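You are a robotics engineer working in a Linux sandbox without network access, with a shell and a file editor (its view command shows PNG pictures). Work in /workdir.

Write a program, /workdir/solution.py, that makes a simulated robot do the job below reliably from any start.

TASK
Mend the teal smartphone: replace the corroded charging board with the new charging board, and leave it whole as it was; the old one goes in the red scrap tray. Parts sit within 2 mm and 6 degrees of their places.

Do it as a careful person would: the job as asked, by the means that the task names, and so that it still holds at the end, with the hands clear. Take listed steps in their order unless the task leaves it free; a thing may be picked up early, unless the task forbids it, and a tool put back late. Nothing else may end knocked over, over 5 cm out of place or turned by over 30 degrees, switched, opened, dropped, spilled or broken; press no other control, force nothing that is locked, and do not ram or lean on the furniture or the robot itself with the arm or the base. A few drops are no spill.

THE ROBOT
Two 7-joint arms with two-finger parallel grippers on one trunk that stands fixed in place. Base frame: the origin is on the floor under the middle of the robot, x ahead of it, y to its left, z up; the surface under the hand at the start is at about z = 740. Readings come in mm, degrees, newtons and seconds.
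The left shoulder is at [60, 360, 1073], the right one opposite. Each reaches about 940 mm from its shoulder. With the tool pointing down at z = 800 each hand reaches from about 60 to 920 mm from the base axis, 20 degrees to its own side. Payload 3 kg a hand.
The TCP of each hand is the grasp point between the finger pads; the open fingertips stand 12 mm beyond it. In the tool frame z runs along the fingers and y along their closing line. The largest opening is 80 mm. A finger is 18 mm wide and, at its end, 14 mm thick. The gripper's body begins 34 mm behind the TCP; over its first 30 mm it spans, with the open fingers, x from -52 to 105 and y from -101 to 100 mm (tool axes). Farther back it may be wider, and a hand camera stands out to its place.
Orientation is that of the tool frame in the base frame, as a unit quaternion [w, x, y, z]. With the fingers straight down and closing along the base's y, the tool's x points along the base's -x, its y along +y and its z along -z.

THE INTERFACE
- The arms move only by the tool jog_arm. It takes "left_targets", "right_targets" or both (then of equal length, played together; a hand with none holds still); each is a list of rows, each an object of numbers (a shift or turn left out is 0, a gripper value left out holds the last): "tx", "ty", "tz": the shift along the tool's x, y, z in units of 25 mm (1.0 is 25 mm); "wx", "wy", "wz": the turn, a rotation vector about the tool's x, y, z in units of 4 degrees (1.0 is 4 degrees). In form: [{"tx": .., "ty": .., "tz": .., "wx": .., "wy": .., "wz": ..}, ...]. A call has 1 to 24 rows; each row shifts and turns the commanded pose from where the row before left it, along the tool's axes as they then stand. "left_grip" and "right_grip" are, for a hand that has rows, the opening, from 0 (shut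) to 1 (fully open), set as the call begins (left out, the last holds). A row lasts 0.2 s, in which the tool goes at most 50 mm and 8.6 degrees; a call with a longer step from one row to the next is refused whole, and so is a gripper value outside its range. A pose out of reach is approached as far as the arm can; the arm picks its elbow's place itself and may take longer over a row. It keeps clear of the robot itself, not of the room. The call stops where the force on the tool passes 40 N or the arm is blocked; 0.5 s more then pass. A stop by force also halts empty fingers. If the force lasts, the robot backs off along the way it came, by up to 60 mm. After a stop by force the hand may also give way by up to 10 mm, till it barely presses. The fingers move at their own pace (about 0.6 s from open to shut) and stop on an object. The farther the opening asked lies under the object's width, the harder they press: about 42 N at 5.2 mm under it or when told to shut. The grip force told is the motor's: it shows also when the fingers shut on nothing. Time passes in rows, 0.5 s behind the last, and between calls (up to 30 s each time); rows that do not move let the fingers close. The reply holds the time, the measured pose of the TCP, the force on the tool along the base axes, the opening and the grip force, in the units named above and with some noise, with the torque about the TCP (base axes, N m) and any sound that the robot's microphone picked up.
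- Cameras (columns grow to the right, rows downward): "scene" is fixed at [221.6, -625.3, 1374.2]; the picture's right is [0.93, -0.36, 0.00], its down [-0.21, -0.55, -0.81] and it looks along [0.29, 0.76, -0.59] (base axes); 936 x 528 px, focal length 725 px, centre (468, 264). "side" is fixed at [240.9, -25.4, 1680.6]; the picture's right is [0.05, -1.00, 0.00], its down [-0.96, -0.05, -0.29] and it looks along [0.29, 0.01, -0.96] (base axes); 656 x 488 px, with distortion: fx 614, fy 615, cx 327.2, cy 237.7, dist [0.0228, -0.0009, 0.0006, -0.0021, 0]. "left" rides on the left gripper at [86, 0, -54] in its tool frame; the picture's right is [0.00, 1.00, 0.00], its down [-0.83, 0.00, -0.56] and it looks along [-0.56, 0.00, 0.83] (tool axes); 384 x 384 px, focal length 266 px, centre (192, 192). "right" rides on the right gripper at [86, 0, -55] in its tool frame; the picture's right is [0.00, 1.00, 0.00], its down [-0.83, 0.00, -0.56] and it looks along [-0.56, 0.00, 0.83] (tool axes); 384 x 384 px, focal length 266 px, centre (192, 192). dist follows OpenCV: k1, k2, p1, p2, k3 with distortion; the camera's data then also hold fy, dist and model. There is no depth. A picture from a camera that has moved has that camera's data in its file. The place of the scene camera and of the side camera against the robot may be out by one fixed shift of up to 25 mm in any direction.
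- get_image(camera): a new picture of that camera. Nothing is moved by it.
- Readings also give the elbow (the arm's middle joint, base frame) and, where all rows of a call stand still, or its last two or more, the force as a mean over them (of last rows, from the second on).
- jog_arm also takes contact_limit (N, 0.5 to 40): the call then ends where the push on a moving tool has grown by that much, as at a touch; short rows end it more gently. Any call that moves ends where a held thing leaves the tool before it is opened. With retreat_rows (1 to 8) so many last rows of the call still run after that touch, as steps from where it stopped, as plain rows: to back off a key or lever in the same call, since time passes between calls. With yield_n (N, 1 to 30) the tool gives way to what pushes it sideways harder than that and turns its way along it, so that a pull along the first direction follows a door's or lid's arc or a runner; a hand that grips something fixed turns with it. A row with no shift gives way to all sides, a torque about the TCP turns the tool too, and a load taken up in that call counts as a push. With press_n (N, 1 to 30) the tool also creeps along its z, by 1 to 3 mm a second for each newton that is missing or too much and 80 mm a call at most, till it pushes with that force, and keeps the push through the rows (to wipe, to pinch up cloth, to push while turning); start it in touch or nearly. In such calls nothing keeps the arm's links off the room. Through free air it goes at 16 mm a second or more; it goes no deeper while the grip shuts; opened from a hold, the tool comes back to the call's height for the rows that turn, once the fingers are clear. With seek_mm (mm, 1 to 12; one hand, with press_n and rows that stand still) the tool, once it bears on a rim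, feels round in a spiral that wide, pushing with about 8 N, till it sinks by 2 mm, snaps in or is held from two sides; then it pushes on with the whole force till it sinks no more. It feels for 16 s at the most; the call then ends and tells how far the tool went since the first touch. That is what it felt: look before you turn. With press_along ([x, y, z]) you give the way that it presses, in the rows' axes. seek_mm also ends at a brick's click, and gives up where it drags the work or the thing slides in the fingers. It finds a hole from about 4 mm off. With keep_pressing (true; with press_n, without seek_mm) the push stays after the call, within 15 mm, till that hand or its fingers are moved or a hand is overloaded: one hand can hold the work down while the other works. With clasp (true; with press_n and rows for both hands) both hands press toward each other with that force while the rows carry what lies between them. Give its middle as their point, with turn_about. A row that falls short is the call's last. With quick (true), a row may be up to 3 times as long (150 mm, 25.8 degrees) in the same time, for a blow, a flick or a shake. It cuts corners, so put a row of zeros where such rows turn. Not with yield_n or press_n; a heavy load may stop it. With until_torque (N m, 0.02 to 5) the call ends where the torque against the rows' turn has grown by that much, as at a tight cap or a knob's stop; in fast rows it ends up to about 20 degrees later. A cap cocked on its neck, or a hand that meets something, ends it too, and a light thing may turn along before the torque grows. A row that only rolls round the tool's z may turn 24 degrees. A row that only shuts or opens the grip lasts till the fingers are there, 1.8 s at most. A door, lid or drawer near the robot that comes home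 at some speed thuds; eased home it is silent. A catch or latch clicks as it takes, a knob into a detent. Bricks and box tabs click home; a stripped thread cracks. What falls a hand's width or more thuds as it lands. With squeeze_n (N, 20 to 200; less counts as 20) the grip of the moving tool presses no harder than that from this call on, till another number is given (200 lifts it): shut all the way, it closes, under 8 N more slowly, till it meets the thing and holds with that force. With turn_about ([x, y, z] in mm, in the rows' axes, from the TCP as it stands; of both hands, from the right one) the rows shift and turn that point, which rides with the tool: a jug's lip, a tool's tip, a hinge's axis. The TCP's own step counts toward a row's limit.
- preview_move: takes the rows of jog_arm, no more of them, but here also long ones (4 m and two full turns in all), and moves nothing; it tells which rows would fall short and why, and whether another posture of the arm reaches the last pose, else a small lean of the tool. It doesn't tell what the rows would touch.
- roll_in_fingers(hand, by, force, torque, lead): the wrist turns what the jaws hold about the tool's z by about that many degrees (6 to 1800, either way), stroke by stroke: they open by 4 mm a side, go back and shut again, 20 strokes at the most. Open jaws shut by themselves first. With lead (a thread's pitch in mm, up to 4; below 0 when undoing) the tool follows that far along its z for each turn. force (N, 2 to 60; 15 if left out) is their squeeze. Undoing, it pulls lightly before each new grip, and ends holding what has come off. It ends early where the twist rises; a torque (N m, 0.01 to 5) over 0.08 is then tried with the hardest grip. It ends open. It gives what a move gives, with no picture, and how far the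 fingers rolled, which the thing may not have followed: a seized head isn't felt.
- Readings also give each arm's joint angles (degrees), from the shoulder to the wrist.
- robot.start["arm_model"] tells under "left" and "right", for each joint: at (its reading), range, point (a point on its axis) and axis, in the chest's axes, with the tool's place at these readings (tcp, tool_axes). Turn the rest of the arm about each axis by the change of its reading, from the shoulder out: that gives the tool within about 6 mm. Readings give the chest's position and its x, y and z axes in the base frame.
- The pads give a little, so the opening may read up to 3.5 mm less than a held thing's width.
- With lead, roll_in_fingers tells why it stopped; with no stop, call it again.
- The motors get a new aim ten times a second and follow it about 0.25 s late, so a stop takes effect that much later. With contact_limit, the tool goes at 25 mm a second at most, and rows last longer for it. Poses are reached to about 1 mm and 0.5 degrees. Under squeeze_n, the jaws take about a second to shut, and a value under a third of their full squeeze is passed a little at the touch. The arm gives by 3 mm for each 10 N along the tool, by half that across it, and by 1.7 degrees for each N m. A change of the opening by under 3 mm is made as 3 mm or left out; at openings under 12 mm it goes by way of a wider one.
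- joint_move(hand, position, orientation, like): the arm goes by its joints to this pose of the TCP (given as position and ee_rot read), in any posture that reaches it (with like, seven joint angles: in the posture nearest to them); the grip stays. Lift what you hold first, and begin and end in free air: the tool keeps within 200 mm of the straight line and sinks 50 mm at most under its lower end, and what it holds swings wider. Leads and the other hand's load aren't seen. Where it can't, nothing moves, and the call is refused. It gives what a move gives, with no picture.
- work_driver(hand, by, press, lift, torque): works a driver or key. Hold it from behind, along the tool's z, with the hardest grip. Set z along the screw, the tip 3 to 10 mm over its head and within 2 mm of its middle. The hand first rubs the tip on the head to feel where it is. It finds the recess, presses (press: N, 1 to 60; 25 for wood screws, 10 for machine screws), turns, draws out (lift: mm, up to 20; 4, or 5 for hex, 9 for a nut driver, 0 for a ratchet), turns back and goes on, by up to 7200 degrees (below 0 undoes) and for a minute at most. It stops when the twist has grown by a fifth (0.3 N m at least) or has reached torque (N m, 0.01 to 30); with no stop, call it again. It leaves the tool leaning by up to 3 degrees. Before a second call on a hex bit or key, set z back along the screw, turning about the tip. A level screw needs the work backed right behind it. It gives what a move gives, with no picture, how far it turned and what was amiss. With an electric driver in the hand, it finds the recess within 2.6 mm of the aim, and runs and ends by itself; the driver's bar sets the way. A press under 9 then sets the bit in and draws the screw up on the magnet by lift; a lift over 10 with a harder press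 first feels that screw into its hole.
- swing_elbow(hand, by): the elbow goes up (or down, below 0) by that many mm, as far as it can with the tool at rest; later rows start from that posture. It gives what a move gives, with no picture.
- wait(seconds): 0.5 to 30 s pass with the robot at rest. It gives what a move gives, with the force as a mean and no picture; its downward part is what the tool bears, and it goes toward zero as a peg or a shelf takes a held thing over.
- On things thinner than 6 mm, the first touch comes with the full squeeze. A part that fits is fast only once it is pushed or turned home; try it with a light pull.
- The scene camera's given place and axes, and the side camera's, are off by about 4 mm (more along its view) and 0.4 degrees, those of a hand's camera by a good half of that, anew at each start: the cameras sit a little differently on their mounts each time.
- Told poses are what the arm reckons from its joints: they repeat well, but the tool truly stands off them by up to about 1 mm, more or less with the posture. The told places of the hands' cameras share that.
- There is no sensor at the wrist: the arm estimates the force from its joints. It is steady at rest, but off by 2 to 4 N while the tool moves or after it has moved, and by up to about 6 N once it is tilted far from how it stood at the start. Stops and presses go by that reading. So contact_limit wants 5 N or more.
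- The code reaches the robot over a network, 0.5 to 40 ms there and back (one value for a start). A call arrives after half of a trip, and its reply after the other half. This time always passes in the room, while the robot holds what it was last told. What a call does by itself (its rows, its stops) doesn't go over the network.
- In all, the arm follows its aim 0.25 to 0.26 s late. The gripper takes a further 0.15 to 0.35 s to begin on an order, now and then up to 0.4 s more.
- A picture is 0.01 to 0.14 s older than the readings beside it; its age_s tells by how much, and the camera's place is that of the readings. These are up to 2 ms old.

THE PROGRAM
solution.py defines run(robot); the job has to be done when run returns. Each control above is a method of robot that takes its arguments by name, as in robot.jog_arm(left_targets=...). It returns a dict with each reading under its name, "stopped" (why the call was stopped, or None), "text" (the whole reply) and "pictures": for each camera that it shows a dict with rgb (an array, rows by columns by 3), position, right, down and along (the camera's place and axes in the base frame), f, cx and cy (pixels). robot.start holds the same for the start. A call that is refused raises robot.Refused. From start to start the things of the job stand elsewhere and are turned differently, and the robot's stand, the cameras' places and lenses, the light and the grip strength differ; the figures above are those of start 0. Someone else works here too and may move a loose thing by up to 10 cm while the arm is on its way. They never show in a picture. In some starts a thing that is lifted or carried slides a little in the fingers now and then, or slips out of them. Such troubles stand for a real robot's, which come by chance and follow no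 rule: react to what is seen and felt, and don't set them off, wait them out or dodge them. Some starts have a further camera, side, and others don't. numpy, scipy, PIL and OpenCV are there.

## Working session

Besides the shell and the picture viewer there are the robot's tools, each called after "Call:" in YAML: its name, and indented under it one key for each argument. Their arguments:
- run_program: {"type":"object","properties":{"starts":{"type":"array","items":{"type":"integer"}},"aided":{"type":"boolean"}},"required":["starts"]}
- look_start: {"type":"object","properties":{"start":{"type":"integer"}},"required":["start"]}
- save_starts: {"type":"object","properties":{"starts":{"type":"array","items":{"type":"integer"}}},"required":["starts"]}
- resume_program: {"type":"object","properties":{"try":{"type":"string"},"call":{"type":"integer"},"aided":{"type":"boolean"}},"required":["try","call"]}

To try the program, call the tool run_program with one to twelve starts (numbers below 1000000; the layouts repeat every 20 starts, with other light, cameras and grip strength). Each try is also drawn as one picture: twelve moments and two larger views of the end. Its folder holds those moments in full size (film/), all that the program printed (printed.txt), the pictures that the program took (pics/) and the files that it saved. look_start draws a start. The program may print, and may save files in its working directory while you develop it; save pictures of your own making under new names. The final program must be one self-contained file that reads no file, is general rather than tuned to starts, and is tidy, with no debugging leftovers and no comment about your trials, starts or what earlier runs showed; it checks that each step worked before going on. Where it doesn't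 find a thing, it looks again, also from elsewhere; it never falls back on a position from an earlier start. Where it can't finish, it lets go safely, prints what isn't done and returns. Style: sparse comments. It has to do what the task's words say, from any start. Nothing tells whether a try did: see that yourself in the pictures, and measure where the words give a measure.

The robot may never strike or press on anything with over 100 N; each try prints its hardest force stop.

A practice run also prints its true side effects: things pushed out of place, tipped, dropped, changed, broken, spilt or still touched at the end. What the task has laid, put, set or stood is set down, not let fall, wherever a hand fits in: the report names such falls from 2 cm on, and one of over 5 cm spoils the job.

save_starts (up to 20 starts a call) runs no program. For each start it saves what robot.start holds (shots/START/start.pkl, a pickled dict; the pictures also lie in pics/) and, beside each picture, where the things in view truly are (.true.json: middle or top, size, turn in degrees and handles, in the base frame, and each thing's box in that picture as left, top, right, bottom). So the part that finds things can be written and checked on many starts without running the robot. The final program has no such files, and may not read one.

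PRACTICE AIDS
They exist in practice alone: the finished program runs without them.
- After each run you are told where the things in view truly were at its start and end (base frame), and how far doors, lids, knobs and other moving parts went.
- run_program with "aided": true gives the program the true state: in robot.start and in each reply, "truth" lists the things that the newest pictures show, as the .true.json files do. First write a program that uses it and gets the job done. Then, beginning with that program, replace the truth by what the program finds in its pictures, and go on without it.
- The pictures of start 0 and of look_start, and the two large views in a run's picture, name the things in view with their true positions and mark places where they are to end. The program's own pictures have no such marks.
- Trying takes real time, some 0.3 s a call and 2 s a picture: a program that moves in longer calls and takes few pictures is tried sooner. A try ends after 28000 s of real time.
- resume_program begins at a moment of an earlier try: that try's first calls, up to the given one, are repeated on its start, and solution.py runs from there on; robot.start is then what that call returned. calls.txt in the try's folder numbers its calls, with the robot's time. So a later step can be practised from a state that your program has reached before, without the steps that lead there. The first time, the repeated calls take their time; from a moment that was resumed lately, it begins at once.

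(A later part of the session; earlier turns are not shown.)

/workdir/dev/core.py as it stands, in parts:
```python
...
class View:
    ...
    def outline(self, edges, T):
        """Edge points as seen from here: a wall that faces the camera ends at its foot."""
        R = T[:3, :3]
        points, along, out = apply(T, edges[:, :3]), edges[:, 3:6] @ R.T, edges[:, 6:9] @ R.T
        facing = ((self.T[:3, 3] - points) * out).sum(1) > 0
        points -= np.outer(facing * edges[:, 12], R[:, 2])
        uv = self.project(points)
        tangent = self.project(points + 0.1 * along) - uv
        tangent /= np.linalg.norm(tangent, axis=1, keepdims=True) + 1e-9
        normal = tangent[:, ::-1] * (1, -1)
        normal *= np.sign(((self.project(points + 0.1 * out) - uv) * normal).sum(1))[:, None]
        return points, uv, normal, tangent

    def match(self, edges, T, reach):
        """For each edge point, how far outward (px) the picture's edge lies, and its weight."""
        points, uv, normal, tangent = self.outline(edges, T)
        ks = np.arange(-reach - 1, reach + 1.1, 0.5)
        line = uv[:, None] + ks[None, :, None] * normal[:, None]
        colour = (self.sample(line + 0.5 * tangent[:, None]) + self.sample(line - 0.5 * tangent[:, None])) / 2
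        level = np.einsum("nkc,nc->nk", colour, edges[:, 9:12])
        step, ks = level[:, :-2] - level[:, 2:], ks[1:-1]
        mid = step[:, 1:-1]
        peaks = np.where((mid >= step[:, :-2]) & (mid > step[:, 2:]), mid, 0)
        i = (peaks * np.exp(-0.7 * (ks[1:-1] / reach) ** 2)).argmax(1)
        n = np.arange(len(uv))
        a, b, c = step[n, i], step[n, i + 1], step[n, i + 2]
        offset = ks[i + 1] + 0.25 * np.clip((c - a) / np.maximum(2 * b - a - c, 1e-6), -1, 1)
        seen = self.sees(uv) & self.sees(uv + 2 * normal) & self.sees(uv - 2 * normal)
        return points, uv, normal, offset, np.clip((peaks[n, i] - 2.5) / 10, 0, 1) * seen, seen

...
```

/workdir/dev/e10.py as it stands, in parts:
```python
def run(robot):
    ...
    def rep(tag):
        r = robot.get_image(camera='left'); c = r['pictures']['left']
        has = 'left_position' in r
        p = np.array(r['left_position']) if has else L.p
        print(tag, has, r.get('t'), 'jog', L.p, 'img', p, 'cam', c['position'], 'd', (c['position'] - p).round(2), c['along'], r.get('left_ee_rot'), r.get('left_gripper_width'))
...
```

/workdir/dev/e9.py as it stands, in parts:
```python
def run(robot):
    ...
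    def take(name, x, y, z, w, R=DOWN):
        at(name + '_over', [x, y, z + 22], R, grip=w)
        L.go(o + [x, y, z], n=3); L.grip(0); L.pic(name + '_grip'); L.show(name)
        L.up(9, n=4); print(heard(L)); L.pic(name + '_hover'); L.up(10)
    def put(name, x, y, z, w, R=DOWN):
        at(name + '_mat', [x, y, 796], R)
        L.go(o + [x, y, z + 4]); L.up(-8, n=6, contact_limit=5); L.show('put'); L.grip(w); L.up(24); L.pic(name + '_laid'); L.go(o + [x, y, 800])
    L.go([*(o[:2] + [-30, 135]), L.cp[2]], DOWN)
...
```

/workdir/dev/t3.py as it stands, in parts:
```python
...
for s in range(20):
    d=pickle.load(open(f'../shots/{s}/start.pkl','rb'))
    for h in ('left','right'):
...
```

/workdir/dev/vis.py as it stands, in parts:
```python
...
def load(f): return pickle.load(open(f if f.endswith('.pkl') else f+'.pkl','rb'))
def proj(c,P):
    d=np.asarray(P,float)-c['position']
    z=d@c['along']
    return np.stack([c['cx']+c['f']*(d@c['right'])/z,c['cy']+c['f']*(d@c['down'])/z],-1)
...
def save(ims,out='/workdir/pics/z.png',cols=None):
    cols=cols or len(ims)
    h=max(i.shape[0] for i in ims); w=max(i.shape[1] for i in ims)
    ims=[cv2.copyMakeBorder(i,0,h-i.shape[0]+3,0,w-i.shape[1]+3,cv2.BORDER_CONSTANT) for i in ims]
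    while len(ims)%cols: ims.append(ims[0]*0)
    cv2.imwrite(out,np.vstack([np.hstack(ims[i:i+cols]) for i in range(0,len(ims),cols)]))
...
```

```bash
mkdir -p /workdir/dev && cd /workdir/dev && cat > main.py <<'E'
"""Replace the charging board of the clamped teal smartphone.

Things are found by fitting edge models to the hand camera's pictures. Lengths are in mm and angles in
degrees; a pose is a 4x4 matrix in the base frame, and a thing's origin is the middle of its underside.
"""
import itertools
import math
from dataclasses import dataclass

import cv2
import numpy as np
from numpy.linalg import inv, norm
from scipy.spatial.transform import Rotation


def pose(x=0.0, y=0.0, z=0.0, yaw=0.0):
    T = np.eye(4)
    T[:3, :3] = Rotation.from_euler("z", yaw, degrees=True).as_matrix()
    T[:3, 3] = x, y, z
    return T


def nudged(T, step):
    """T shifted by step[:3] and turned about its own origin by step[3:], in base axes."""
    out = T.copy()
    out[:3, :3] = Rotation.from_rotvec(np.array(step[3:], float), degrees=True).as_matrix() @ T[:3, :3]
    out[:3, 3] += step[:3]
    return out


def gap(T, origin):
    turn = Rotation.from_matrix(T[:3, :3] @ origin[:3, :3].T).as_rotvec(degrees=True)
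    return np.r_[T[:3, 3] - origin[:3, 3], turn]


def apply(T, points):
    return np.asarray(points, float) @ T[:3, :3].T + T[:3, 3]


def raised(T, height):
    return pose(z=height) @ T


def at_height(T, z):
    return raised(T, z - T[2, 3])


def wrapped(angle):
    return (angle + 180) % 360 - 180


def yaw_of(T):
    return math.degrees(math.atan2(T[1, 0] - T[0, 1], T[0, 0] + T[1, 1]))


def tilt_of(T):
    return math.degrees(math.acos(np.clip(T[2, 2], -1, 1)))


def level(T):
    return pose(*T[:3, 3], yaw_of(T))


# Colour steps from the outside of an edge to its inside.
DARK, LIGHT, ANY = (-1, -1, -1), (1, 1, 1), (0, 0, 0)
TEAL, BLUE, RED = (-1.4, 0.8, 0.6), (-1, -0.2, 1.2), (0.6, -1, -0.8)
GOLD, ORANGE, YELLOW = (1, 0.8, -0.7), (1, 0.1, -0.7), (0, 1, 0.2)


def edge(a, b, out, tone, wall=0.0, count=None):
    """Rows of point, direction, outward normal, tone and height of the wall under the edge."""
    a, b = np.array(a, float), np.array(b, float)
    length = norm(b - a)
    count = count or int(np.clip(length, 2, 10 + length / 4))
    points = a + np.outer((np.arange(count) + 0.5) / count, b - a)
    rest = np.r_[(b - a) / length, out, np.array(tone) / max(norm(tone), 1), wall]
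    return np.hstack([points, np.tile(rest, (count, 1))])


def rect(x0, x1, y0, y1, z, tone, wall=0.0, corner=0.6, sides="nfrl"):
    """The near, far, right and left edges of a rectangle."""
    c = corner
    lines = {"n": ((x0, y0 + c), (x0, y1 - c), (-1, 0)), "f": ((x1, y0 + c), (x1, y1 - c), (1, 0)),
             "r": ((x0 + c, y0), (x1 - c, y0), (0, -1)), "l": ((x0 + c, y1), (x1 - c, y1), (0, 1))}
    return np.vstack([edge((*a, z), (*b, z), (*out, 0), tone, wall) for a, b, out in map(lines.get, sides)])


def arc(x, y, z, radius, tone, count, wall=0.0, start=0, span=360):
    rows = []
    for a in np.radians(start + span * (np.arange(count) + 0.5) / count):
        out = np.array([math.cos(a), math.sin(a), 0])
        mid, side = (x, y, z) + radius * out, 0.1 * np.array([-out[1], out[0], 0])
        rows.append(edge(mid - side, mid + side, out, tone, wall, 1))
    return np.vstack(rows)


def rounded(x, y, z, radius, tone, wall):
    corners = [arc(a * (x - radius), b * (y - radius), z, radius, tone, 4, wall, 90 * k, 90)
               for k, (a, b) in enumerate(((1, 1), (-1, 1), (-1, -1), (1, -1)))]
    return np.vstack([rect(-x, x, -y, y, z, tone, wall, radius), *corners])


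def placed(edges, T):
    out = edges.copy()
    out[:, :3] = apply(T, edges[:, :3])
    out[:, 3:6], out[:, 6:9] = edges[:, 3:6] @ T[:3, :3].T, edges[:, 6:9] @ T[:3, :3].T
    return out


def both_sides(*edges):
    half = np.vstack(edges)
    return np.vstack([half, placed(half, np.diag([1.0, -1, 1, 1]))])


@dataclass(eq=False)
class Thing:
    name: str
    size: tuple
    edges: np.ndarray
    seat: tuple = (0, 0, 0)  # in the clamp's frame
    key: tuple = (0, 0, 0)  # the point that has to meet its guides
    lead: float = 0.0  # height over the seat at which it meets them
    tip: float = 1.0  # height of the fingertips over its underside when gripped
    turn: float = 0.0  # the hand's yaw against it
    snaps: bool = False
    rusty: bool = None

    @property
    def span(self):
        return self.size[0 if self.turn else 1]

    def corners(self, margin=0.0):
        x, y, z = self.size
        return np.array([(a * (x / 2 + margin), b * (y / 2 + margin), c) for a in (-1, 1) for b in (-1, 1) for c in (0, z)])


FINGERS = both_sides(edge((9, 49.24, -2.5), (9, 49.05, 8), (0, 1, 0), DARK, count=14),
                     edge((6, 48.45, -5.3), (-7, 48.5, -5.3), (0, 1, 0), DARK, count=14),
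                     edge((9, 41.5, 9.35), (9, 48, 9.35), (0, 0, 1), DARK, count=10),
                     edge((-9, 41.5, -5.3), (-9, 47, -5.3), (0, 0, -1), DARK, count=5))
JAW = np.vstack([rect(-74, -62.1, -20, 20, 17.05, LIGHT, 6.95, sides="nlr"), rect(-74, -62.1, -20, 20, 17.05, LIGHT, sides="f")])
BOARD = both_sides(rect(-6.87, -3.2, 12.73, 20.85, 0.8, GOLD), rect(-7.5, -3.2, -4.3, 4.3, 4, DARK, sides="l"))

CLAMP = Thing("phone", (166, 92, 27), np.vstack([
    rect(-82.8, 82.8, -45.85, 45.85, 9.4, DARK, 9, 7), JAW, placed(JAW, pose(yaw=180))[::2]]))
TRAY = Thing("scrap tray", (100, 76, 20), rounded(50, 38, 20, 7, RED, 20))
HOUSING = Thing("housing", (124, 60, 9), np.vstack([
    rounded(61.85, 29.9, 8.45, 8, TEAL, 9), rect(28.6, 55.4, 6.6, 23.3, 9, -np.array(TEAL), corner=4),
    arc(35.25, 15, 9, 2.1, LIGHT, 8)]), seat=(0, 0, 18), lead=7.5, tip=2.0, snaps=True)
BATTERY = Thing("battery", (59, 46, 5), np.vstack([
    rect(-29.3, 17.4, -22.9, 22.9, 5, DARK, 4.85, 2, "nlr"), rect(17.4, 28.9, -22.1, 22.1, 5, ORANGE, corner=1),
    *(rect(20.9, 27.4, y - 1.85, y + 1.85, 5, YELLOW) for y in (-4.4, -9.7, -15))]), seat=(-9, 0, 20), lead=5.0, tip=0.8)
SPEAKER = Thing("speaker", (21, 50, 6), np.vstack([
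    rect(-10.4, 10.4, -24.8, 24.8, 6, DARK, 6, 3.5, "flr"), edge((-10.4, -11, 6), (-10.4, 11, 6), (-1, 0, 0), DARK, 1.3),
    rect(-7.45, 5.85, -11.1, 11.1, 6, LIGHT),
    both_sides(edge((-10.4, 16, 6), (-10.4, 21.5, 6), (-1, 0, 0), DARK, 5.75), arc(1.05, 18, 6, 1.55, DARK, 12))]),
    seat=(-49.2, 0, 19), key=(1, 0, 0), lead=5.5, tip=1.3, snaps=True)
OLD = Thing("corroded board", (15, 46, 4), np.vstack([BOARD, BOARD, rect(-7.5, 7.5, -22.8, 22.8, 0.8, ANY, 0.8, 1.5)]),
            seat=(-50.6, 0, 19), turn=90, rusty=True)
NEW = Thing("new board", (15, 46, 4), np.vstack([BOARD, both_sides(
    rect(-7.5, 7.5, -22.8, 22.8, 0.8, BLUE, 0.8, 1.5, "l"), rect(-7.5, 7.5, -11.25, 11.25, 4, GOLD, corner=1, sides="l"),
    edge((7.5, 13.5, 0.8), (7.5, 21.5, 0.8), (1, 0, 0), BLUE, 0.8),
    *(arc(x, y, 4, 1.1, DARK, 4, start=45) for x in (2.53, -1.84) for y in (2.2, 6.6)))]),
    seat=(-50.6, 0, 19), key=(2.5, 0, 0), lead=5.5, turn=90, rusty=False)
CLOSED = Thing("phone", CLAMP.size, np.vstack([CLAMP.edges, placed(HOUSING.edges, pose(*HOUSING.seat))]))

DOWN = np.diag([-1.0, 1, -1, 1])
FINGERTIP = 12.0
MAT_GUESS = 746.0
CARRY = 32.0  # height of a carried part over the mat
REACH = 790.0
FOUND = 0.55  # share of a model's edges that has to agree with the picture


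class Mishap(Exception):
    """A step did not work."""


class View:
    def __init__(self, picture):
        self.rgb = cv2.GaussianBlur(picture["rgb"].astype(np.float32), (0, 0), 0.6)
        self.f, self.centre = picture["f"], np.array([picture["cx"], picture["cy"]]) - 0.5
        self.T = pose(*picture["position"])
        self.T[:3, :3] = Rotation.from_matrix(np.column_stack([picture[k] for k in ("right", "down", "along")])).as_matrix()
        self.hidden = np.zeros(self.rgb.shape[:2], np.uint8)

    def project(self, points):
        q = (points - self.T[:3, 3]) @ self.T[:3, :3]
        return self.f * q[..., :2] / np.maximum(q[..., 2:], 1.0) + self.centre

    def hide(self, corners):
        cv2.fillConvexPoly(self.hidden, cv2.convexHull(np.round(self.project(corners)).astype(np.int32)), 1)

    def hide_fingers(self, tool, width):
        rings = ((11, 9.6, (0.3, 15)), (-6.6, 9.6, (0.3, 16)), (-6.6, 9.6, (8.3, 16)), (-34, 13, (13, 30)))
        for side, part in itertools.product((1, -1), (rings[:2], rings[2:])):
            self.hide(apply(tool, [(x, side * (width / 2 + y), z) for z, w, ys in part for x in (-w, w) for y in ys]))

    def sees(self, uv):
        h, w = self.hidden.shape
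        u, v = np.round(uv[..., 0]).astype(int), np.round(uv[..., 1]).astype(int)
        return (u > 3) & (u < w - 4) & (v > 3) & (v < h - 4) & (self.hidden[v.clip(0, h - 1), u.clip(0, w - 1)] == 0)

    def sample(self, uv):
        uv = uv.astype(np.float32)
        return cv2.remap(self.rgb, uv[..., 0], uv[..., 1], cv2.INTER_CUBIC, borderMode=cv2.BORDER_REPLICATE)

    def plan(self, T, cells, step):
        """The picture redrawn on the plane of T (rows along x, columns along y), and where it shows that plane."""
        axis = step * np.arange(-cells, cells + 1)
        x, y = np.meshgrid(axis, axis, indexing="ij")
        uv = self.project(apply(T, np.dstack([x, y, 0 * x])))
        return self.sample(uv), self.sees(uv)

    def outline(self, edges, T):
        """Edge points as seen from here: a wall that faces the camera ends at its foot."""
        e = placed(edges, T)
        points, along, out = e[:, :3], e[:, 3:6], e[:, 6:9]
        points -= np.outer((((self.T[:3, 3] - points) * out).sum(1) > 0) * e[:, 12], T[:3, 2])
        uv = self.project(points)
        tangent = self.project(points + 0.1 * along) - uv
        tangent /= norm(tangent, axis=1, keepdims=True) + 1e-9
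        normal = tangent[:, ::-1] * (1, -1)
        normal *= np.sign(((self.project(points + 0.1 * out) - uv) * normal).sum(1))[:, None]
        return points, uv, normal, tangent

    def match(self, edges, T, reach):
        """For each edge point, how many pixels outward the picture's edge lies, and how clear it is."""
        points, uv, normal, tangent = self.outline(edges, T)
        ks = np.arange(-reach - 1, reach + 1.1, 0.5)
        line = uv[:, None] + ks[None, :, None] * normal[:, None]
        colour = (self.sample(line + 0.5 * tangent[:, None]) + self.sample(line - 0.5 * tangent[:, None])) / 2
        change, tone = colour[:, :-2] - colour[:, 2:], edges[:, 9:12]
        step = np.where(tone.any(1)[:, None], np.einsum("nkc,nc->nk", change, tone), norm(change, axis=2))
        mid, ks = step[:, 1:-1], ks[2:-2]
        peaks = np.where((mid >= step[:, :-2]) & (mid > step[:, 2:]), mid, 0)
        n, i = np.arange(len(uv)), (peaks * np.exp(-0.7 * (ks / reach) ** 2)).argmax(1)
        a, b, c = step[n, i], step[n, i + 1], step[n, i + 2]
        offset = ks[i] + 0.25 * np.clip((c - a) / np.maximum(2 * b - a - c, 1e-6), -1, 1)
        seen = self.sees(uv) & self.sees(uv + 2 * normal) & self.sees(uv - 2 * normal)
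        return points, uv, normal, offset, np.clip((peaks[n, i] - 2.5) / 10, 0, 1) * seen, seen

    def fit(self, edges, guess, spread, starts=None, reaches=(6, 4, 2.5, 1.5, 1.5)):
        """The pose near guess that best puts the edges on the picture's, and the share of them that agree."""
        prior, results = 1 / np.asarray(spread, float) ** 2, []
        for T in starts or [guess]:
            for reach in reaches:
                points, uv, normal, offset, weight, seen = self.match(edges, T, reach)
                slope = np.stack([((self.project(points + 0.01 * e) - uv) * normal).sum(1) * 100 for e in np.eye(3)], 1)
                J = np.hstack([slope, np.radians(np.cross(points - T[:3, 3], slope))])
                step, error = np.zeros(6), gap(T, guess)
                for scale in np.array([2, 1, 0.6, 0.4, 0.3]) * reach:
                    w = weight / (1 + ((offset - J @ step) / scale) ** 2) ** 2
                    step = np.linalg.solve(J.T * w @ J + np.diag(prior), J.T * w @ offset - prior * error)
                T = nudged(T, step)
            agree = np.minimum(4 * weight, 1) / (1 + ((offset - J @ step) / 0.9) ** 4)
            results.append((T, agree.sum() / max(seen.sum(), 0.4 * len(edges))))
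        return max(results, key=lambda result: result[1])

    def candidates(self, thing, around, radius, count=10):
        """Level poses near around at which the thing's edges run the way the picture's do."""
        edges = thing.edges[::len(thing.edges) // 70 + 1]
        step = max(0.9, max(thing.size) / 60)
        cells, pad = int(radius / step), int(norm(thing.size[:2]) / 2 / step) + 2
        origin, slopes, maps = pose(*around[:3, 3]), {}, {}

        def response(z, tone, sector):
            if z not in slopes:
                plan, seen = self.plan(raised(origin, z), cells + pad, step)
                plan, seen = cv2.GaussianBlur(plan, (0, 0), 0.7), cv2.erode(seen.astype(np.uint8), None)
                slopes[z] = np.stack(np.gradient(plan, axis=(0, 1))) * seen[None, :, :, None]
            if (z, tone, sector) not in maps:
                g = slopes[z] @ np.float32(tone) if any(tone) else slopes[z][..., 2]
                inward = -math.cos(sector * math.pi / 8) * g[0] - math.sin(sector * math.pi / 8) * g[1]
                agree = (np.maximum(inward, 0) if any(tone) else np.abs(inward)) / (np.hypot(*g) + 3)
                maps[z, tone, sector] = cv2.dilate((200 * agree ** 3).astype(np.uint8), np.ones((2, 2)))
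            return maps[z, tone, sector]

        yaws, n = np.arange(0, 360, 5), 2 * cells + 1
        score = np.zeros((len(yaws), n, n), np.uint16)
        for k, yaw in enumerate(yaws):
            for e in placed(edges, pose(yaw=yaw)):
                i, j = (np.round(e[:2] / step + 0.5) + pad).astype(int)
                sector = round(math.atan2(e[7], e[6]) * 8 / math.pi) % 16
                score[k] += response(round(e[2]), tuple(e[9:12]), sector)[i:i + n, j:j + n]
        poses = []
        for _ in range(count):
            k, i, j = np.unravel_index(score.argmax(), score.shape)
            poses.append(origin @ pose((i - cells) * step, (j - cells) * step, 0, yaws[k]))
            score[np.arange(k - 3, k + 4) % len(yaws), max(i - 5, 0):i + 6, max(j - 5, 0):j + 6] = 0
        return poses

    def rust_fits(self, thing, T):
        red, _, blue = np.median(self.plan(T @ pose(2, 0, 4), 4, 1.0)[0], axis=(0, 1))
        return thing.rusty is None or thing.rusty == (red - blue > 0.3 * (red + blue))

    def find(self, thing, around, radius, spread):
        fits = [self.fit(thing.edges, T, spread) for T in self.candidates(thing, around, radius)]
        fits = [fit for fit in fits if self.rust_fits(thing, fit[0])]
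        return max(fits, key=lambda fit: fit[1], default=(around, 0.0))


class Hand:
    MOUNT = np.array([[0, -0.8269, -0.5623, 85.5], [1, 0, 0, 0], [0, -0.5623, 0.8269, -54.5], [0, 0, 0, 1]])

    def __init__(self, robot, side):
        self.robot, self.side, self.sign = robot, side, 1 if side == "left" else -1
        self.read(robot.start)
        self.aim = self.tool
        self.mount = None
        self.held = None

    def read(self, reply):
        w, x, y, z = reply[f"{self.side}_ee_rot"]
        self.tool = pose(*reply[f"{self.side}_position"])
        self.tool[:3, :3] = Rotation.from_quat([x, y, z, w]).as_matrix()
        self.width = reply[f"{self.side}_gripper_width"]
        self.push = reply[f"{self.side}_ft_force"][2]
        self.text = reply["text"]

    def reaches(self, *poses):
        return all(math.hypot(T[0, 3] - 60, T[1, 3] - 360 * self.sign) < REACH for T in poses)

    def limit(self, yaw):
        """The nearest yaw that the wrist can take."""
        middle = -30 * self.sign
        return middle + np.clip(wrapped(yaw - middle), -105, 105)

    def can_turn(self, tool):
        yaw = yaw_of(tool @ DOWN)
        return abs(wrapped(self.limit(yaw) - yaw)) < 0.01

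    def jog(self, rows, width=None, **options):
        options[f"{self.side}_targets"] = rows
        if width is not None:
            options[f"{self.side}_grip"] = float(width) / 80
        reply = self.robot.jog_arm(**options)
        self.read(reply)
        if self.held and self.width < self.held.span - 6:
            part, self.held, self.aim = self.held, None, self.tool
            raise Mishap(f"the {part.name} slipped out")
        return reply["stopped"]

    def move(self, target, width=None, step=40.0, **options):
        """Go straight to target; tells whether the move was stopped."""
        start, way = self.aim, gap(target, self.aim)
        yaws = [self.limit(yaw_of(T @ DOWN)) for T in (start, target)]
        if abs(yaws[1] - yaws[0]) > 150:
            return self.move(pose(*(start[:3, 3] + way[:3] / 2), np.mean(yaws)) @ DOWN, width, step) or self.move(target, width, step)
        count = max(1, math.ceil(norm(way[:3]) / step), math.ceil(norm(way[3:]) / 7.5))
        rows = []
        for i in range(count):
            back = nudged(start, way * i / count)[:3, :3].T / count
            row = np.r_[back @ way[:3] / 25, back @ way[3:] / 4]
            rows.append(dict(zip(("tx", "ty", "tz", "wx", "wy", "wz"), map(float, row))))
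        self.aim = target
        for i in range(0, count, 24):
            if self.jog(rows[i:i + 24], width, **options):
                done = (self.tool[:3, 3] - start[:3, 3]) @ way[:3] / max(way[:3] @ way[:3], 1e-6)
                self.aim = nudged(start, way * np.clip(done, 0, 1)) if "contact_limit" in options else self.tool
                return True
        miss = gap(self.tool, target)
        if norm(miss[:3]) > 5 or norm(miss[3:]) > 2:
            self.aim = self.tool
            return True
        return False

    def go(self, target, width=None, step=40.0):
        if self.move(target, width, step):
            raise Mishap("the hand did not get where it should")

    def lift(self, height, step=10.0):
        self.go(raised(self.aim, height), step=step)

    def lower(self, z, limit=8):
        """Go down to z or until something pushes back; tells how far above z the tool ends."""
        free = self.push
        for _ in range(4):
            if not self.move(at_height(self.aim, z), step=1.5, contact_limit=limit) or self.push - free > limit / 2:
                break
        return self.tool[2, 3] - z

    def settle(self, target, tolerance):
        """The joints stick over short ways, so repeat the approach until the reading is on target."""
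        self.go(target, step=10)
        for attempt in range(12):
            error = gap(target, self.tool)
            if norm(error[:2]) < tolerance * (1 + attempt / 12):
                break
            aim = nudged(self.aim, (*(0.7 * error[:2]), 0, 0, 0, 0))
            self.go(raised(aim, 2))
            self.go(aim)

    def grip(self, width):
        self.jog([{"tx": 0.0}], width)

    def press(self, force):
        self.jog([{"tx": 0.0}] * 8, press_n=force)
        self.aim = at_height(self.aim, self.tool[2, 3])

    def picture(self):
        view = View(self.robot.get_image(camera=self.side)["pictures"][self.side])
        view.tool = view.T @ inv(self.MOUNT)
        return view

    def look(self):
        view = self.picture()
        view.T = view.tool @ self.mount
        view.hide_fingers(view.tool, self.width)
        return view

    def calibrate(self):
        """Find how the camera sits on its mount from where it sees the open fingers."""
        self.grip(80)
        view = self.picture()
        starts = [view.tool @ pose(x, y) for x in (-4, 0, 4) for y in (-4, 0, 4)]
        T, score = view.fit(FINGERS, view.tool, (3, 3, 3, 0.2, 0.2, 0.2), starts)
        if score < FOUND:
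            raise Mishap("the camera does not show the fingers clearly")
        self.mount = inv(T) @ view.T
E
python3 -c "
import main
for t in (main.CLAMP,main.TRAY,main.HOUSING,main.BATTERY,main.SPEAKER,main.OLD,main.NEW): print(t.name,len(t.edges))"
cat > tv.py <<'E'
from main import *
import main,pickle,glob,json,time
from vis import load,save
np.set_printoptions(suppress=True,linewidth=170,precision=2)
CEN={0:(530,40),3:(630,90),4:(480,190),7:(580,140),13:(680,190)}
def mount(c):
    v=View(c); v.tool=v.T@inv(Hand.MOUNT)
    T,sc=v.fit(FINGERS,v.tool,(3,3,3,.2,.2,.2),[v.tool@pose(x,y) for x in (-4,0,4) for y in (-4,0,4)])
    return inv(T)@v.T,sc
_m={}
def mk(c,m,w):
    v=View(c); v.tool=v.T@inv(Hand.MOUNT); v.T=v.tool@m; v.hide_fingers(v.tool,w); return v
def get(s,n):
    if s not in _m: _m[s]=mount(load(f'../runs/010_start{s}/fin80'))[0]
    c=load(f'../runs/010_start{s}/{n}'); return mk(c,_m[s],c['w'])
def draw(v,items,s=2,box=None):
    im=cv2.resize(v.rgb.clip(0,255).astype(np.uint8)[:,:,::-1],None,fx=s,fy=s,interpolation=cv2.INTER_CUBIC)
    for e,T in items:
        p,uv,n,off,w,seen=v.match(e,T,1.5)
        for a,o,ww,se in zip(uv,off,w,seen):
            if se: cv2.circle(im,tuple(np.round((a+.5)*s-.5).astype(int)),1,(0,255,0) if ww>.15 and abs(o)<.8 else (0,0,255),-1)
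    im=im[::-1,::-1].copy()
    if box: im=im[box[1]*s:box[3]*s,box[0]*s:box[2]*s]
    return im
E
cat > t5.py <<'E'
from tv import *
ims=[]
for s in range(20):
    d=pickle.load(open(f'../shots/{s}/start.pkl','rb')); th={}
    for f in glob.glob(f'../shots/{s}/pics/*.true.json'):
        for t in json.load(open(f))['things']: th[t['name']]=t
    for h in ('left','right'):
        c=d['pictures'][h]; m,sc=mount(c); v=mk(c,m,80); out=[]; its=[]
        for thing,name,z in ((CLOSED,'clamped smartphone',746),(TRAY,'red scrap tray',746),(NEW,'new charging board',750)):
            P=pose(*th[name]['centre'][:2],z,th[name]['yaw']+(0 if thing is TRAY else 90))
            vis=v.sees(v.project(apply(P,thing.corners()))).mean()
            t0=time.time(); T,sc2=v.find(thing,pose(v.T[0,3]+170,v.T[1,3],z),260,(5,5,8,1,1,5)); g=gap(T,P)
            out.append(f'{vis:.1f} {sc2:.2f} {g[[0,1,2,5]].round(0)} {time.time()-t0:.1f}s'); its.append((thing.edges,T))
        print(s,h[0],round(sc,2),' | '.join(out))
        if h=='right' and s<6: ims.append(draw(v,its))
save(ims,cols=3)
E
python3 t5.py
```

```text
phone 239
scrap tray 128
housing 180
battery 160
speaker 149
corroded board 140
new board 136
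0 l 0.93 1.0 0.87 [ 3.  0. -0.  0.] 0.3s | 0.0 0.58 [ 278.  244.    3. -128.] 0.2s | 0.0 0.34 [114. 142.  -1. -79.] 0.7s
0 r 0.92 0.2 0.36 [ 246. -110.   -6. -162.] 0.2s | 1.0 0.95 [   4.    1.   -4. -180.] 0.2s | 1.0 0.97 [2. 1. 1. 0.] 0.7s
1 l 0.91 1.0 0.86 [-1.  0. -1.  0.] 0.3s | 0.4 0.60 [258. 149.  -0. 151.] 0.2s | 0.0 0.24 [181. 102.   1.  -8.] 0.7s
1 r 0.99 0.5 0.80 [-1.  1. -1.  0.] 0.2s | 1.0 0.93 [  1.   3. -10.   1.] 0.2s | 1.0 0.94 [-1.  0.  3.  0.] 0.7s
2 l 0.93 0.5 0.88 [ 1.  0. -0.  0.] 0.3s | 0.0 0.82 [-10. 261.  26. -90.] 0.2s | 0.0 0.36 [407. 200.  -1.  81.] 0.7s
2 r 0.94 0.2 0.34 [ 401. -234.    0.  -16.] 0.2s | 0.5 0.68 [199.  27. -10.  93.] 0.2s | 0.0 0.42 [ 350. -130.    1.  170.] 0.7s
3 l 0.99 0.8 0.90 [ 0. -0. -1. -0.] 0.2s | 0.0 0.70 [-23. 246.  20. 109.] 0.2s | 0.0 0.33 [-11. 148.  -1.  97.] 0.7s
3 r 0.92 0.5 0.92 [ 3.  0. -0. -0.] 0.2s | 1.0 0.86 [   5.   -0.   -5. -180.] 0.2s | 1.0 0.95 [3. 0. 2. 1.] 0.7s
4 l 0.63 1.0 0.89 [ 4. -4. -2.  0.] 0.2s | 0.2 0.75 [-63. 199.  38.  -8.] 0.2s | 0.2 0.38 [131. 127.  -1.   0.] 0.7s
4 r 0.98 0.2 0.41 [238. -55.  -0. -11.] 0.2s | 1.0 0.96 [  3.   1.  -7. 179.] 0.2s | 1.0 0.95 [ 1.  1. -0. -0.] 0.7s
5 l 1.0 0.8 0.92 [ 1.  0. -0.  0.] 0.2s | 0.0 0.61 [228. 242.  -7.  52.] 0.2s | 0.0 0.37 [179. 114.   0.  91.] 0.7s
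5 r 0.92 0.2 0.30 [165. -92.   7.  90.] 0.2s | 1.0 0.99 [   5.    5.  -10. -179.] 0.2s | 1.0 0.90 [-1.  2.  2.  0.] 0.7s
6 l 1.0 0.9 0.82 [ 1. -2.  1. -0.] 0.2s | 0.5 0.76 [ -79.  156.   27. -163.] 0.2s | 0.4 0.50 [180. 104.   1. 154.] 0.7s
6 r 1.0 0.0 0.37 [ 274.  -74.   -8. -150.] 0.2s | 0.8 0.88 [  5.   5. -11.  -0.] 0.2s | 0.5 0.96 [ 1. -0.  1. -0.] 0.7s
7 l 0.91 1.0 0.90 [-2. -1. -0.  0.] 0.2s | 0.8 0.64 [198. 239.  -5. 131.] 0.2s | 0.5 0.39 [213.  78.  -0. -79.] 0.7s
7 r 0.89 0.2 0.35 [  17. -133.  -16.   18.] 0.2s | 1.0 0.92 [  4.   7. -12.   0.] 0.2s | 1.0 0.95 [-0.  1.  2.  0.] 0.7s
8 l 0.78 1.0 0.96 [ 1. -1.  1.  0.] 0.3s | 0.0 0.82 [ 88. 235.  13. 157.] 0.2s | 0.0 0.39 [180. 153.   1. -86.] 0.8s
8 r 0.94 0.0 0.26 [ 268. -153.   -2.   36.] 0.3s | 0.0 0.37 [317.  90.  -0.   5.] 0.2s | 0.0 0.38 [398.  -9.  -0.  22.] 0.8s
9 l 0.93 1.0 0.88 [-2. -1.  0. -0.] 0.3s | 0.4 0.74 [-77. 188.  38.  86.] 0.2s | 0.2 0.35 [ 250.  378.   -2. -104.] 0.7s
9 r 0.99 0.0 0.44 [  29. -146.    2.   94.] 0.3s | 1.0 0.84 [   3.    5.  -10. -180.] 0.2s | 0.5 0.96 [-1.  2.  0. -0.] 0.7s
10 l 0.91 0.8 0.91 [ 0. -1.  0.  0.] 0.3s | 0.0 0.73 [323. 225.  -8. -51.] 0.2s | 0.0 0.27 [117. 142.   4.  87.] 0.7s
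10 r 0.99 0.2 0.29 [ 257. -124.   -4. -162.] 0.2s | 0.5 0.99 [-0. -1. -3.  1.] 0.2s | 1.0 0.95 [-0. -0.  1. -0.] 0.7s
11 l 0.61 1.0 0.91 [ 3. -2. -3.  0.] 0.2s | 0.2 0.49 [-59. 244.   5.  90.] 0.2s | 1.0 0.94 [ 4. -3. -2. -0.] 0.7s
11 r 0.9 0.2 0.37 [  22. -263.   -0.   90.] 0.3s | 1.0 0.75 [ 3.  0. -6.  0.] 0.2s | 1.0 0.92 [ 1.  0.  2. -0.] 0.7s
12 l 0.99 1.0 0.86 [-1. -1. -0. -0.] 0.3s | 0.5 0.75 [-79. 146.  28.  32.] 0.2s | 0.0 0.37 [176. 150.   0. -79.] 0.7s
12 r 0.97 1.0 0.72 [ 1.  0. -0. -0.] 0.3s | 1.0 0.97 [ 12.   2. -14.   0.] 0.2s | 1.0 0.83 [ 1. -0.  2.  0.] 0.7s
13 l 0.83 1.0 0.86 [-0.  2.  2.  0.] 0.3s | 0.2 0.52 [-64. 250.  15.  90.] 0.2s | 1.0 0.90 [1. 0. 2. 0.] 0.7s
13 r 0.94 0.2 0.39 [  29. -259.  -10.   90.] 0.2s | 1.0 0.92 [  6.   2. -10.   0.] 0.2s | 1.0 0.95 [ 1. -1.  3.  0.] 0.7s
14 l 0.94 1.0 0.92 [ 1. -0.  0.  0.] 0.2s | 0.8 0.59 [-13. 160.   5.  76.] 0.2s | 0.8 0.40 [179. 141.   1.  91.] 0.7s
14 r 0.91 0.4 0.36 [ 242. -194.   -6.   10.] 0.3s | 1.0 0.81 [   1.    1.   -3. -179.] 0.2s | 1.0 0.94 [0. 1. 1. 0.] 0.7s
15 l 0.93 1.0 0.86 [-1. -1.  0.  0.] 0.2s | 0.0 0.50 [211. 308. -10.  62.] 0.2s | 0.0 0.37 [ 238.  344.   -0. -105.] 0.8s
15 r 0.98 0.0 0.41 [  20. -264.    1.  -90.] 0.3s | 1.0 0.94 [  2.   0.  -4. 180.] 0.2s | 0.5 0.98 [ 0. -0.  3. -0.] 0.8s
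16 l 0.57 0.8 0.92 [ 3. -3. -2. -0.] 0.3s | 0.0 0.58 [ 215.  316.    5. -122.] 0.2s | 0.0 0.40 [232.  55.  -0. -82.] 0.8s
16 r 1.0 0.0 0.32 [ 230.  -66.    1. -148.] 0.3s | 1.0 0.97 [ 1.  1. -4. -0.] 0.2s | 0.0 0.44 [392.  90.   1. 118.] 0.7s
17 l 1.0 0.5 0.91 [-1. -0. -1. -0.] 0.2s | 0.0 0.49 [ 256.  222.  -11. -125.] 0.2s | 0.0 0.36 [126. 128.  -1.   0.] 0.7s
17 r 0.92 1.0 0.88 [ 2. -1. -0. -0.] 0.2s | 1.0 0.88 [  5.  -2.  -7. 180.] 0.2s | 1.0 0.88 [ 1. -1.  3. -0.] 0.7s
18 l 0.99 1.0 0.88 [ 1.  1. -0.  0.] 0.2s | 0.2 0.79 [-29. 167.  28. -33.] 0.2s | 0.0 0.35 [119. 142.   1. -77.] 0.7s
18 r 0.99 0.2 0.31 [ 249. -154.    2. -167.] 0.2s | 1.0 0.99 [  3.   3.  -4. 180.] 0.2s | 1.0 0.95 [0. 2. 1. 0.] 0.7s
19 l 0.9 0.2 0.58 [270.  -6.   1. -42.] 0.2s | 0.0 0.77 [ -9. 188.   1.  69.] 0.2s | 0.0 0.38 [174. 153.  -1.   1.] 0.7s
19 r 0.94 0.1 0.38 [  20. -162.   10.  -68.] 0.2s | 1.0 0.94 [   3.    2.   -5. -180.] 0.2s | 1.0 0.96 [1. 1. 2. 0.] 0.7s
```

```bash
cd /workdir/dev; cat > t6.py <<'E'
from tv import *
ims=[]
for s in (4,11,16,8,13):
    d=pickle.load(open(f'../shots/{s}/start.pkl','rb')); c=d['pictures']['left']
    v=View(c); v.tool=v.T@inv(Hand.MOUNT)
    T,sc=v.fit(FINGERS,v.tool,(3,3,3,.2,.2,.2),[v.tool@pose(x,y,z) for x in (-3,0,3) for y in (-3,0,3) for z in (-3,0,3)])
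    print(s,sc,gap(inv(v.tool)@T,np.eye(4)))
for s,n in ((3,'new_over'),(3,'closed_side'),(7,'new_top'),(4,'new_top'),(7,'new_hover'),(4,'new_over')):
    th={}
    for f in glob.glob(f'../shots/{s}/pics/*.true.json'):
        for t in json.load(open(f))['things']: th[t['name']]=t
    t=th['red scrap tray']; v=get(s,n); ims.append(draw(v,[(TRAY.edges,pose(*t['centre'][:2],746,t['yaw']))]))
save(ims,cols=3)
E
python3 t6.py
```

```text
4 0.9965088753053126 [ 0.41 -3.49  3.49  0.04  0.02 -0.03]
11 0.8413642208231227 [-2.94  2.26  5.28 -0.15  0.01  0.08]
16 0.9940912174875213 [-1.27  0.71  4.3  -0.11  0.01  0.1 ]
8 0.7836879359245864 [-1.92 -0.13  2.16  0.15  0.01 -0.13]
13 0.8340708467823783 [ 0.79  0.31  0.53 -0.07  0.02  0.03]
```

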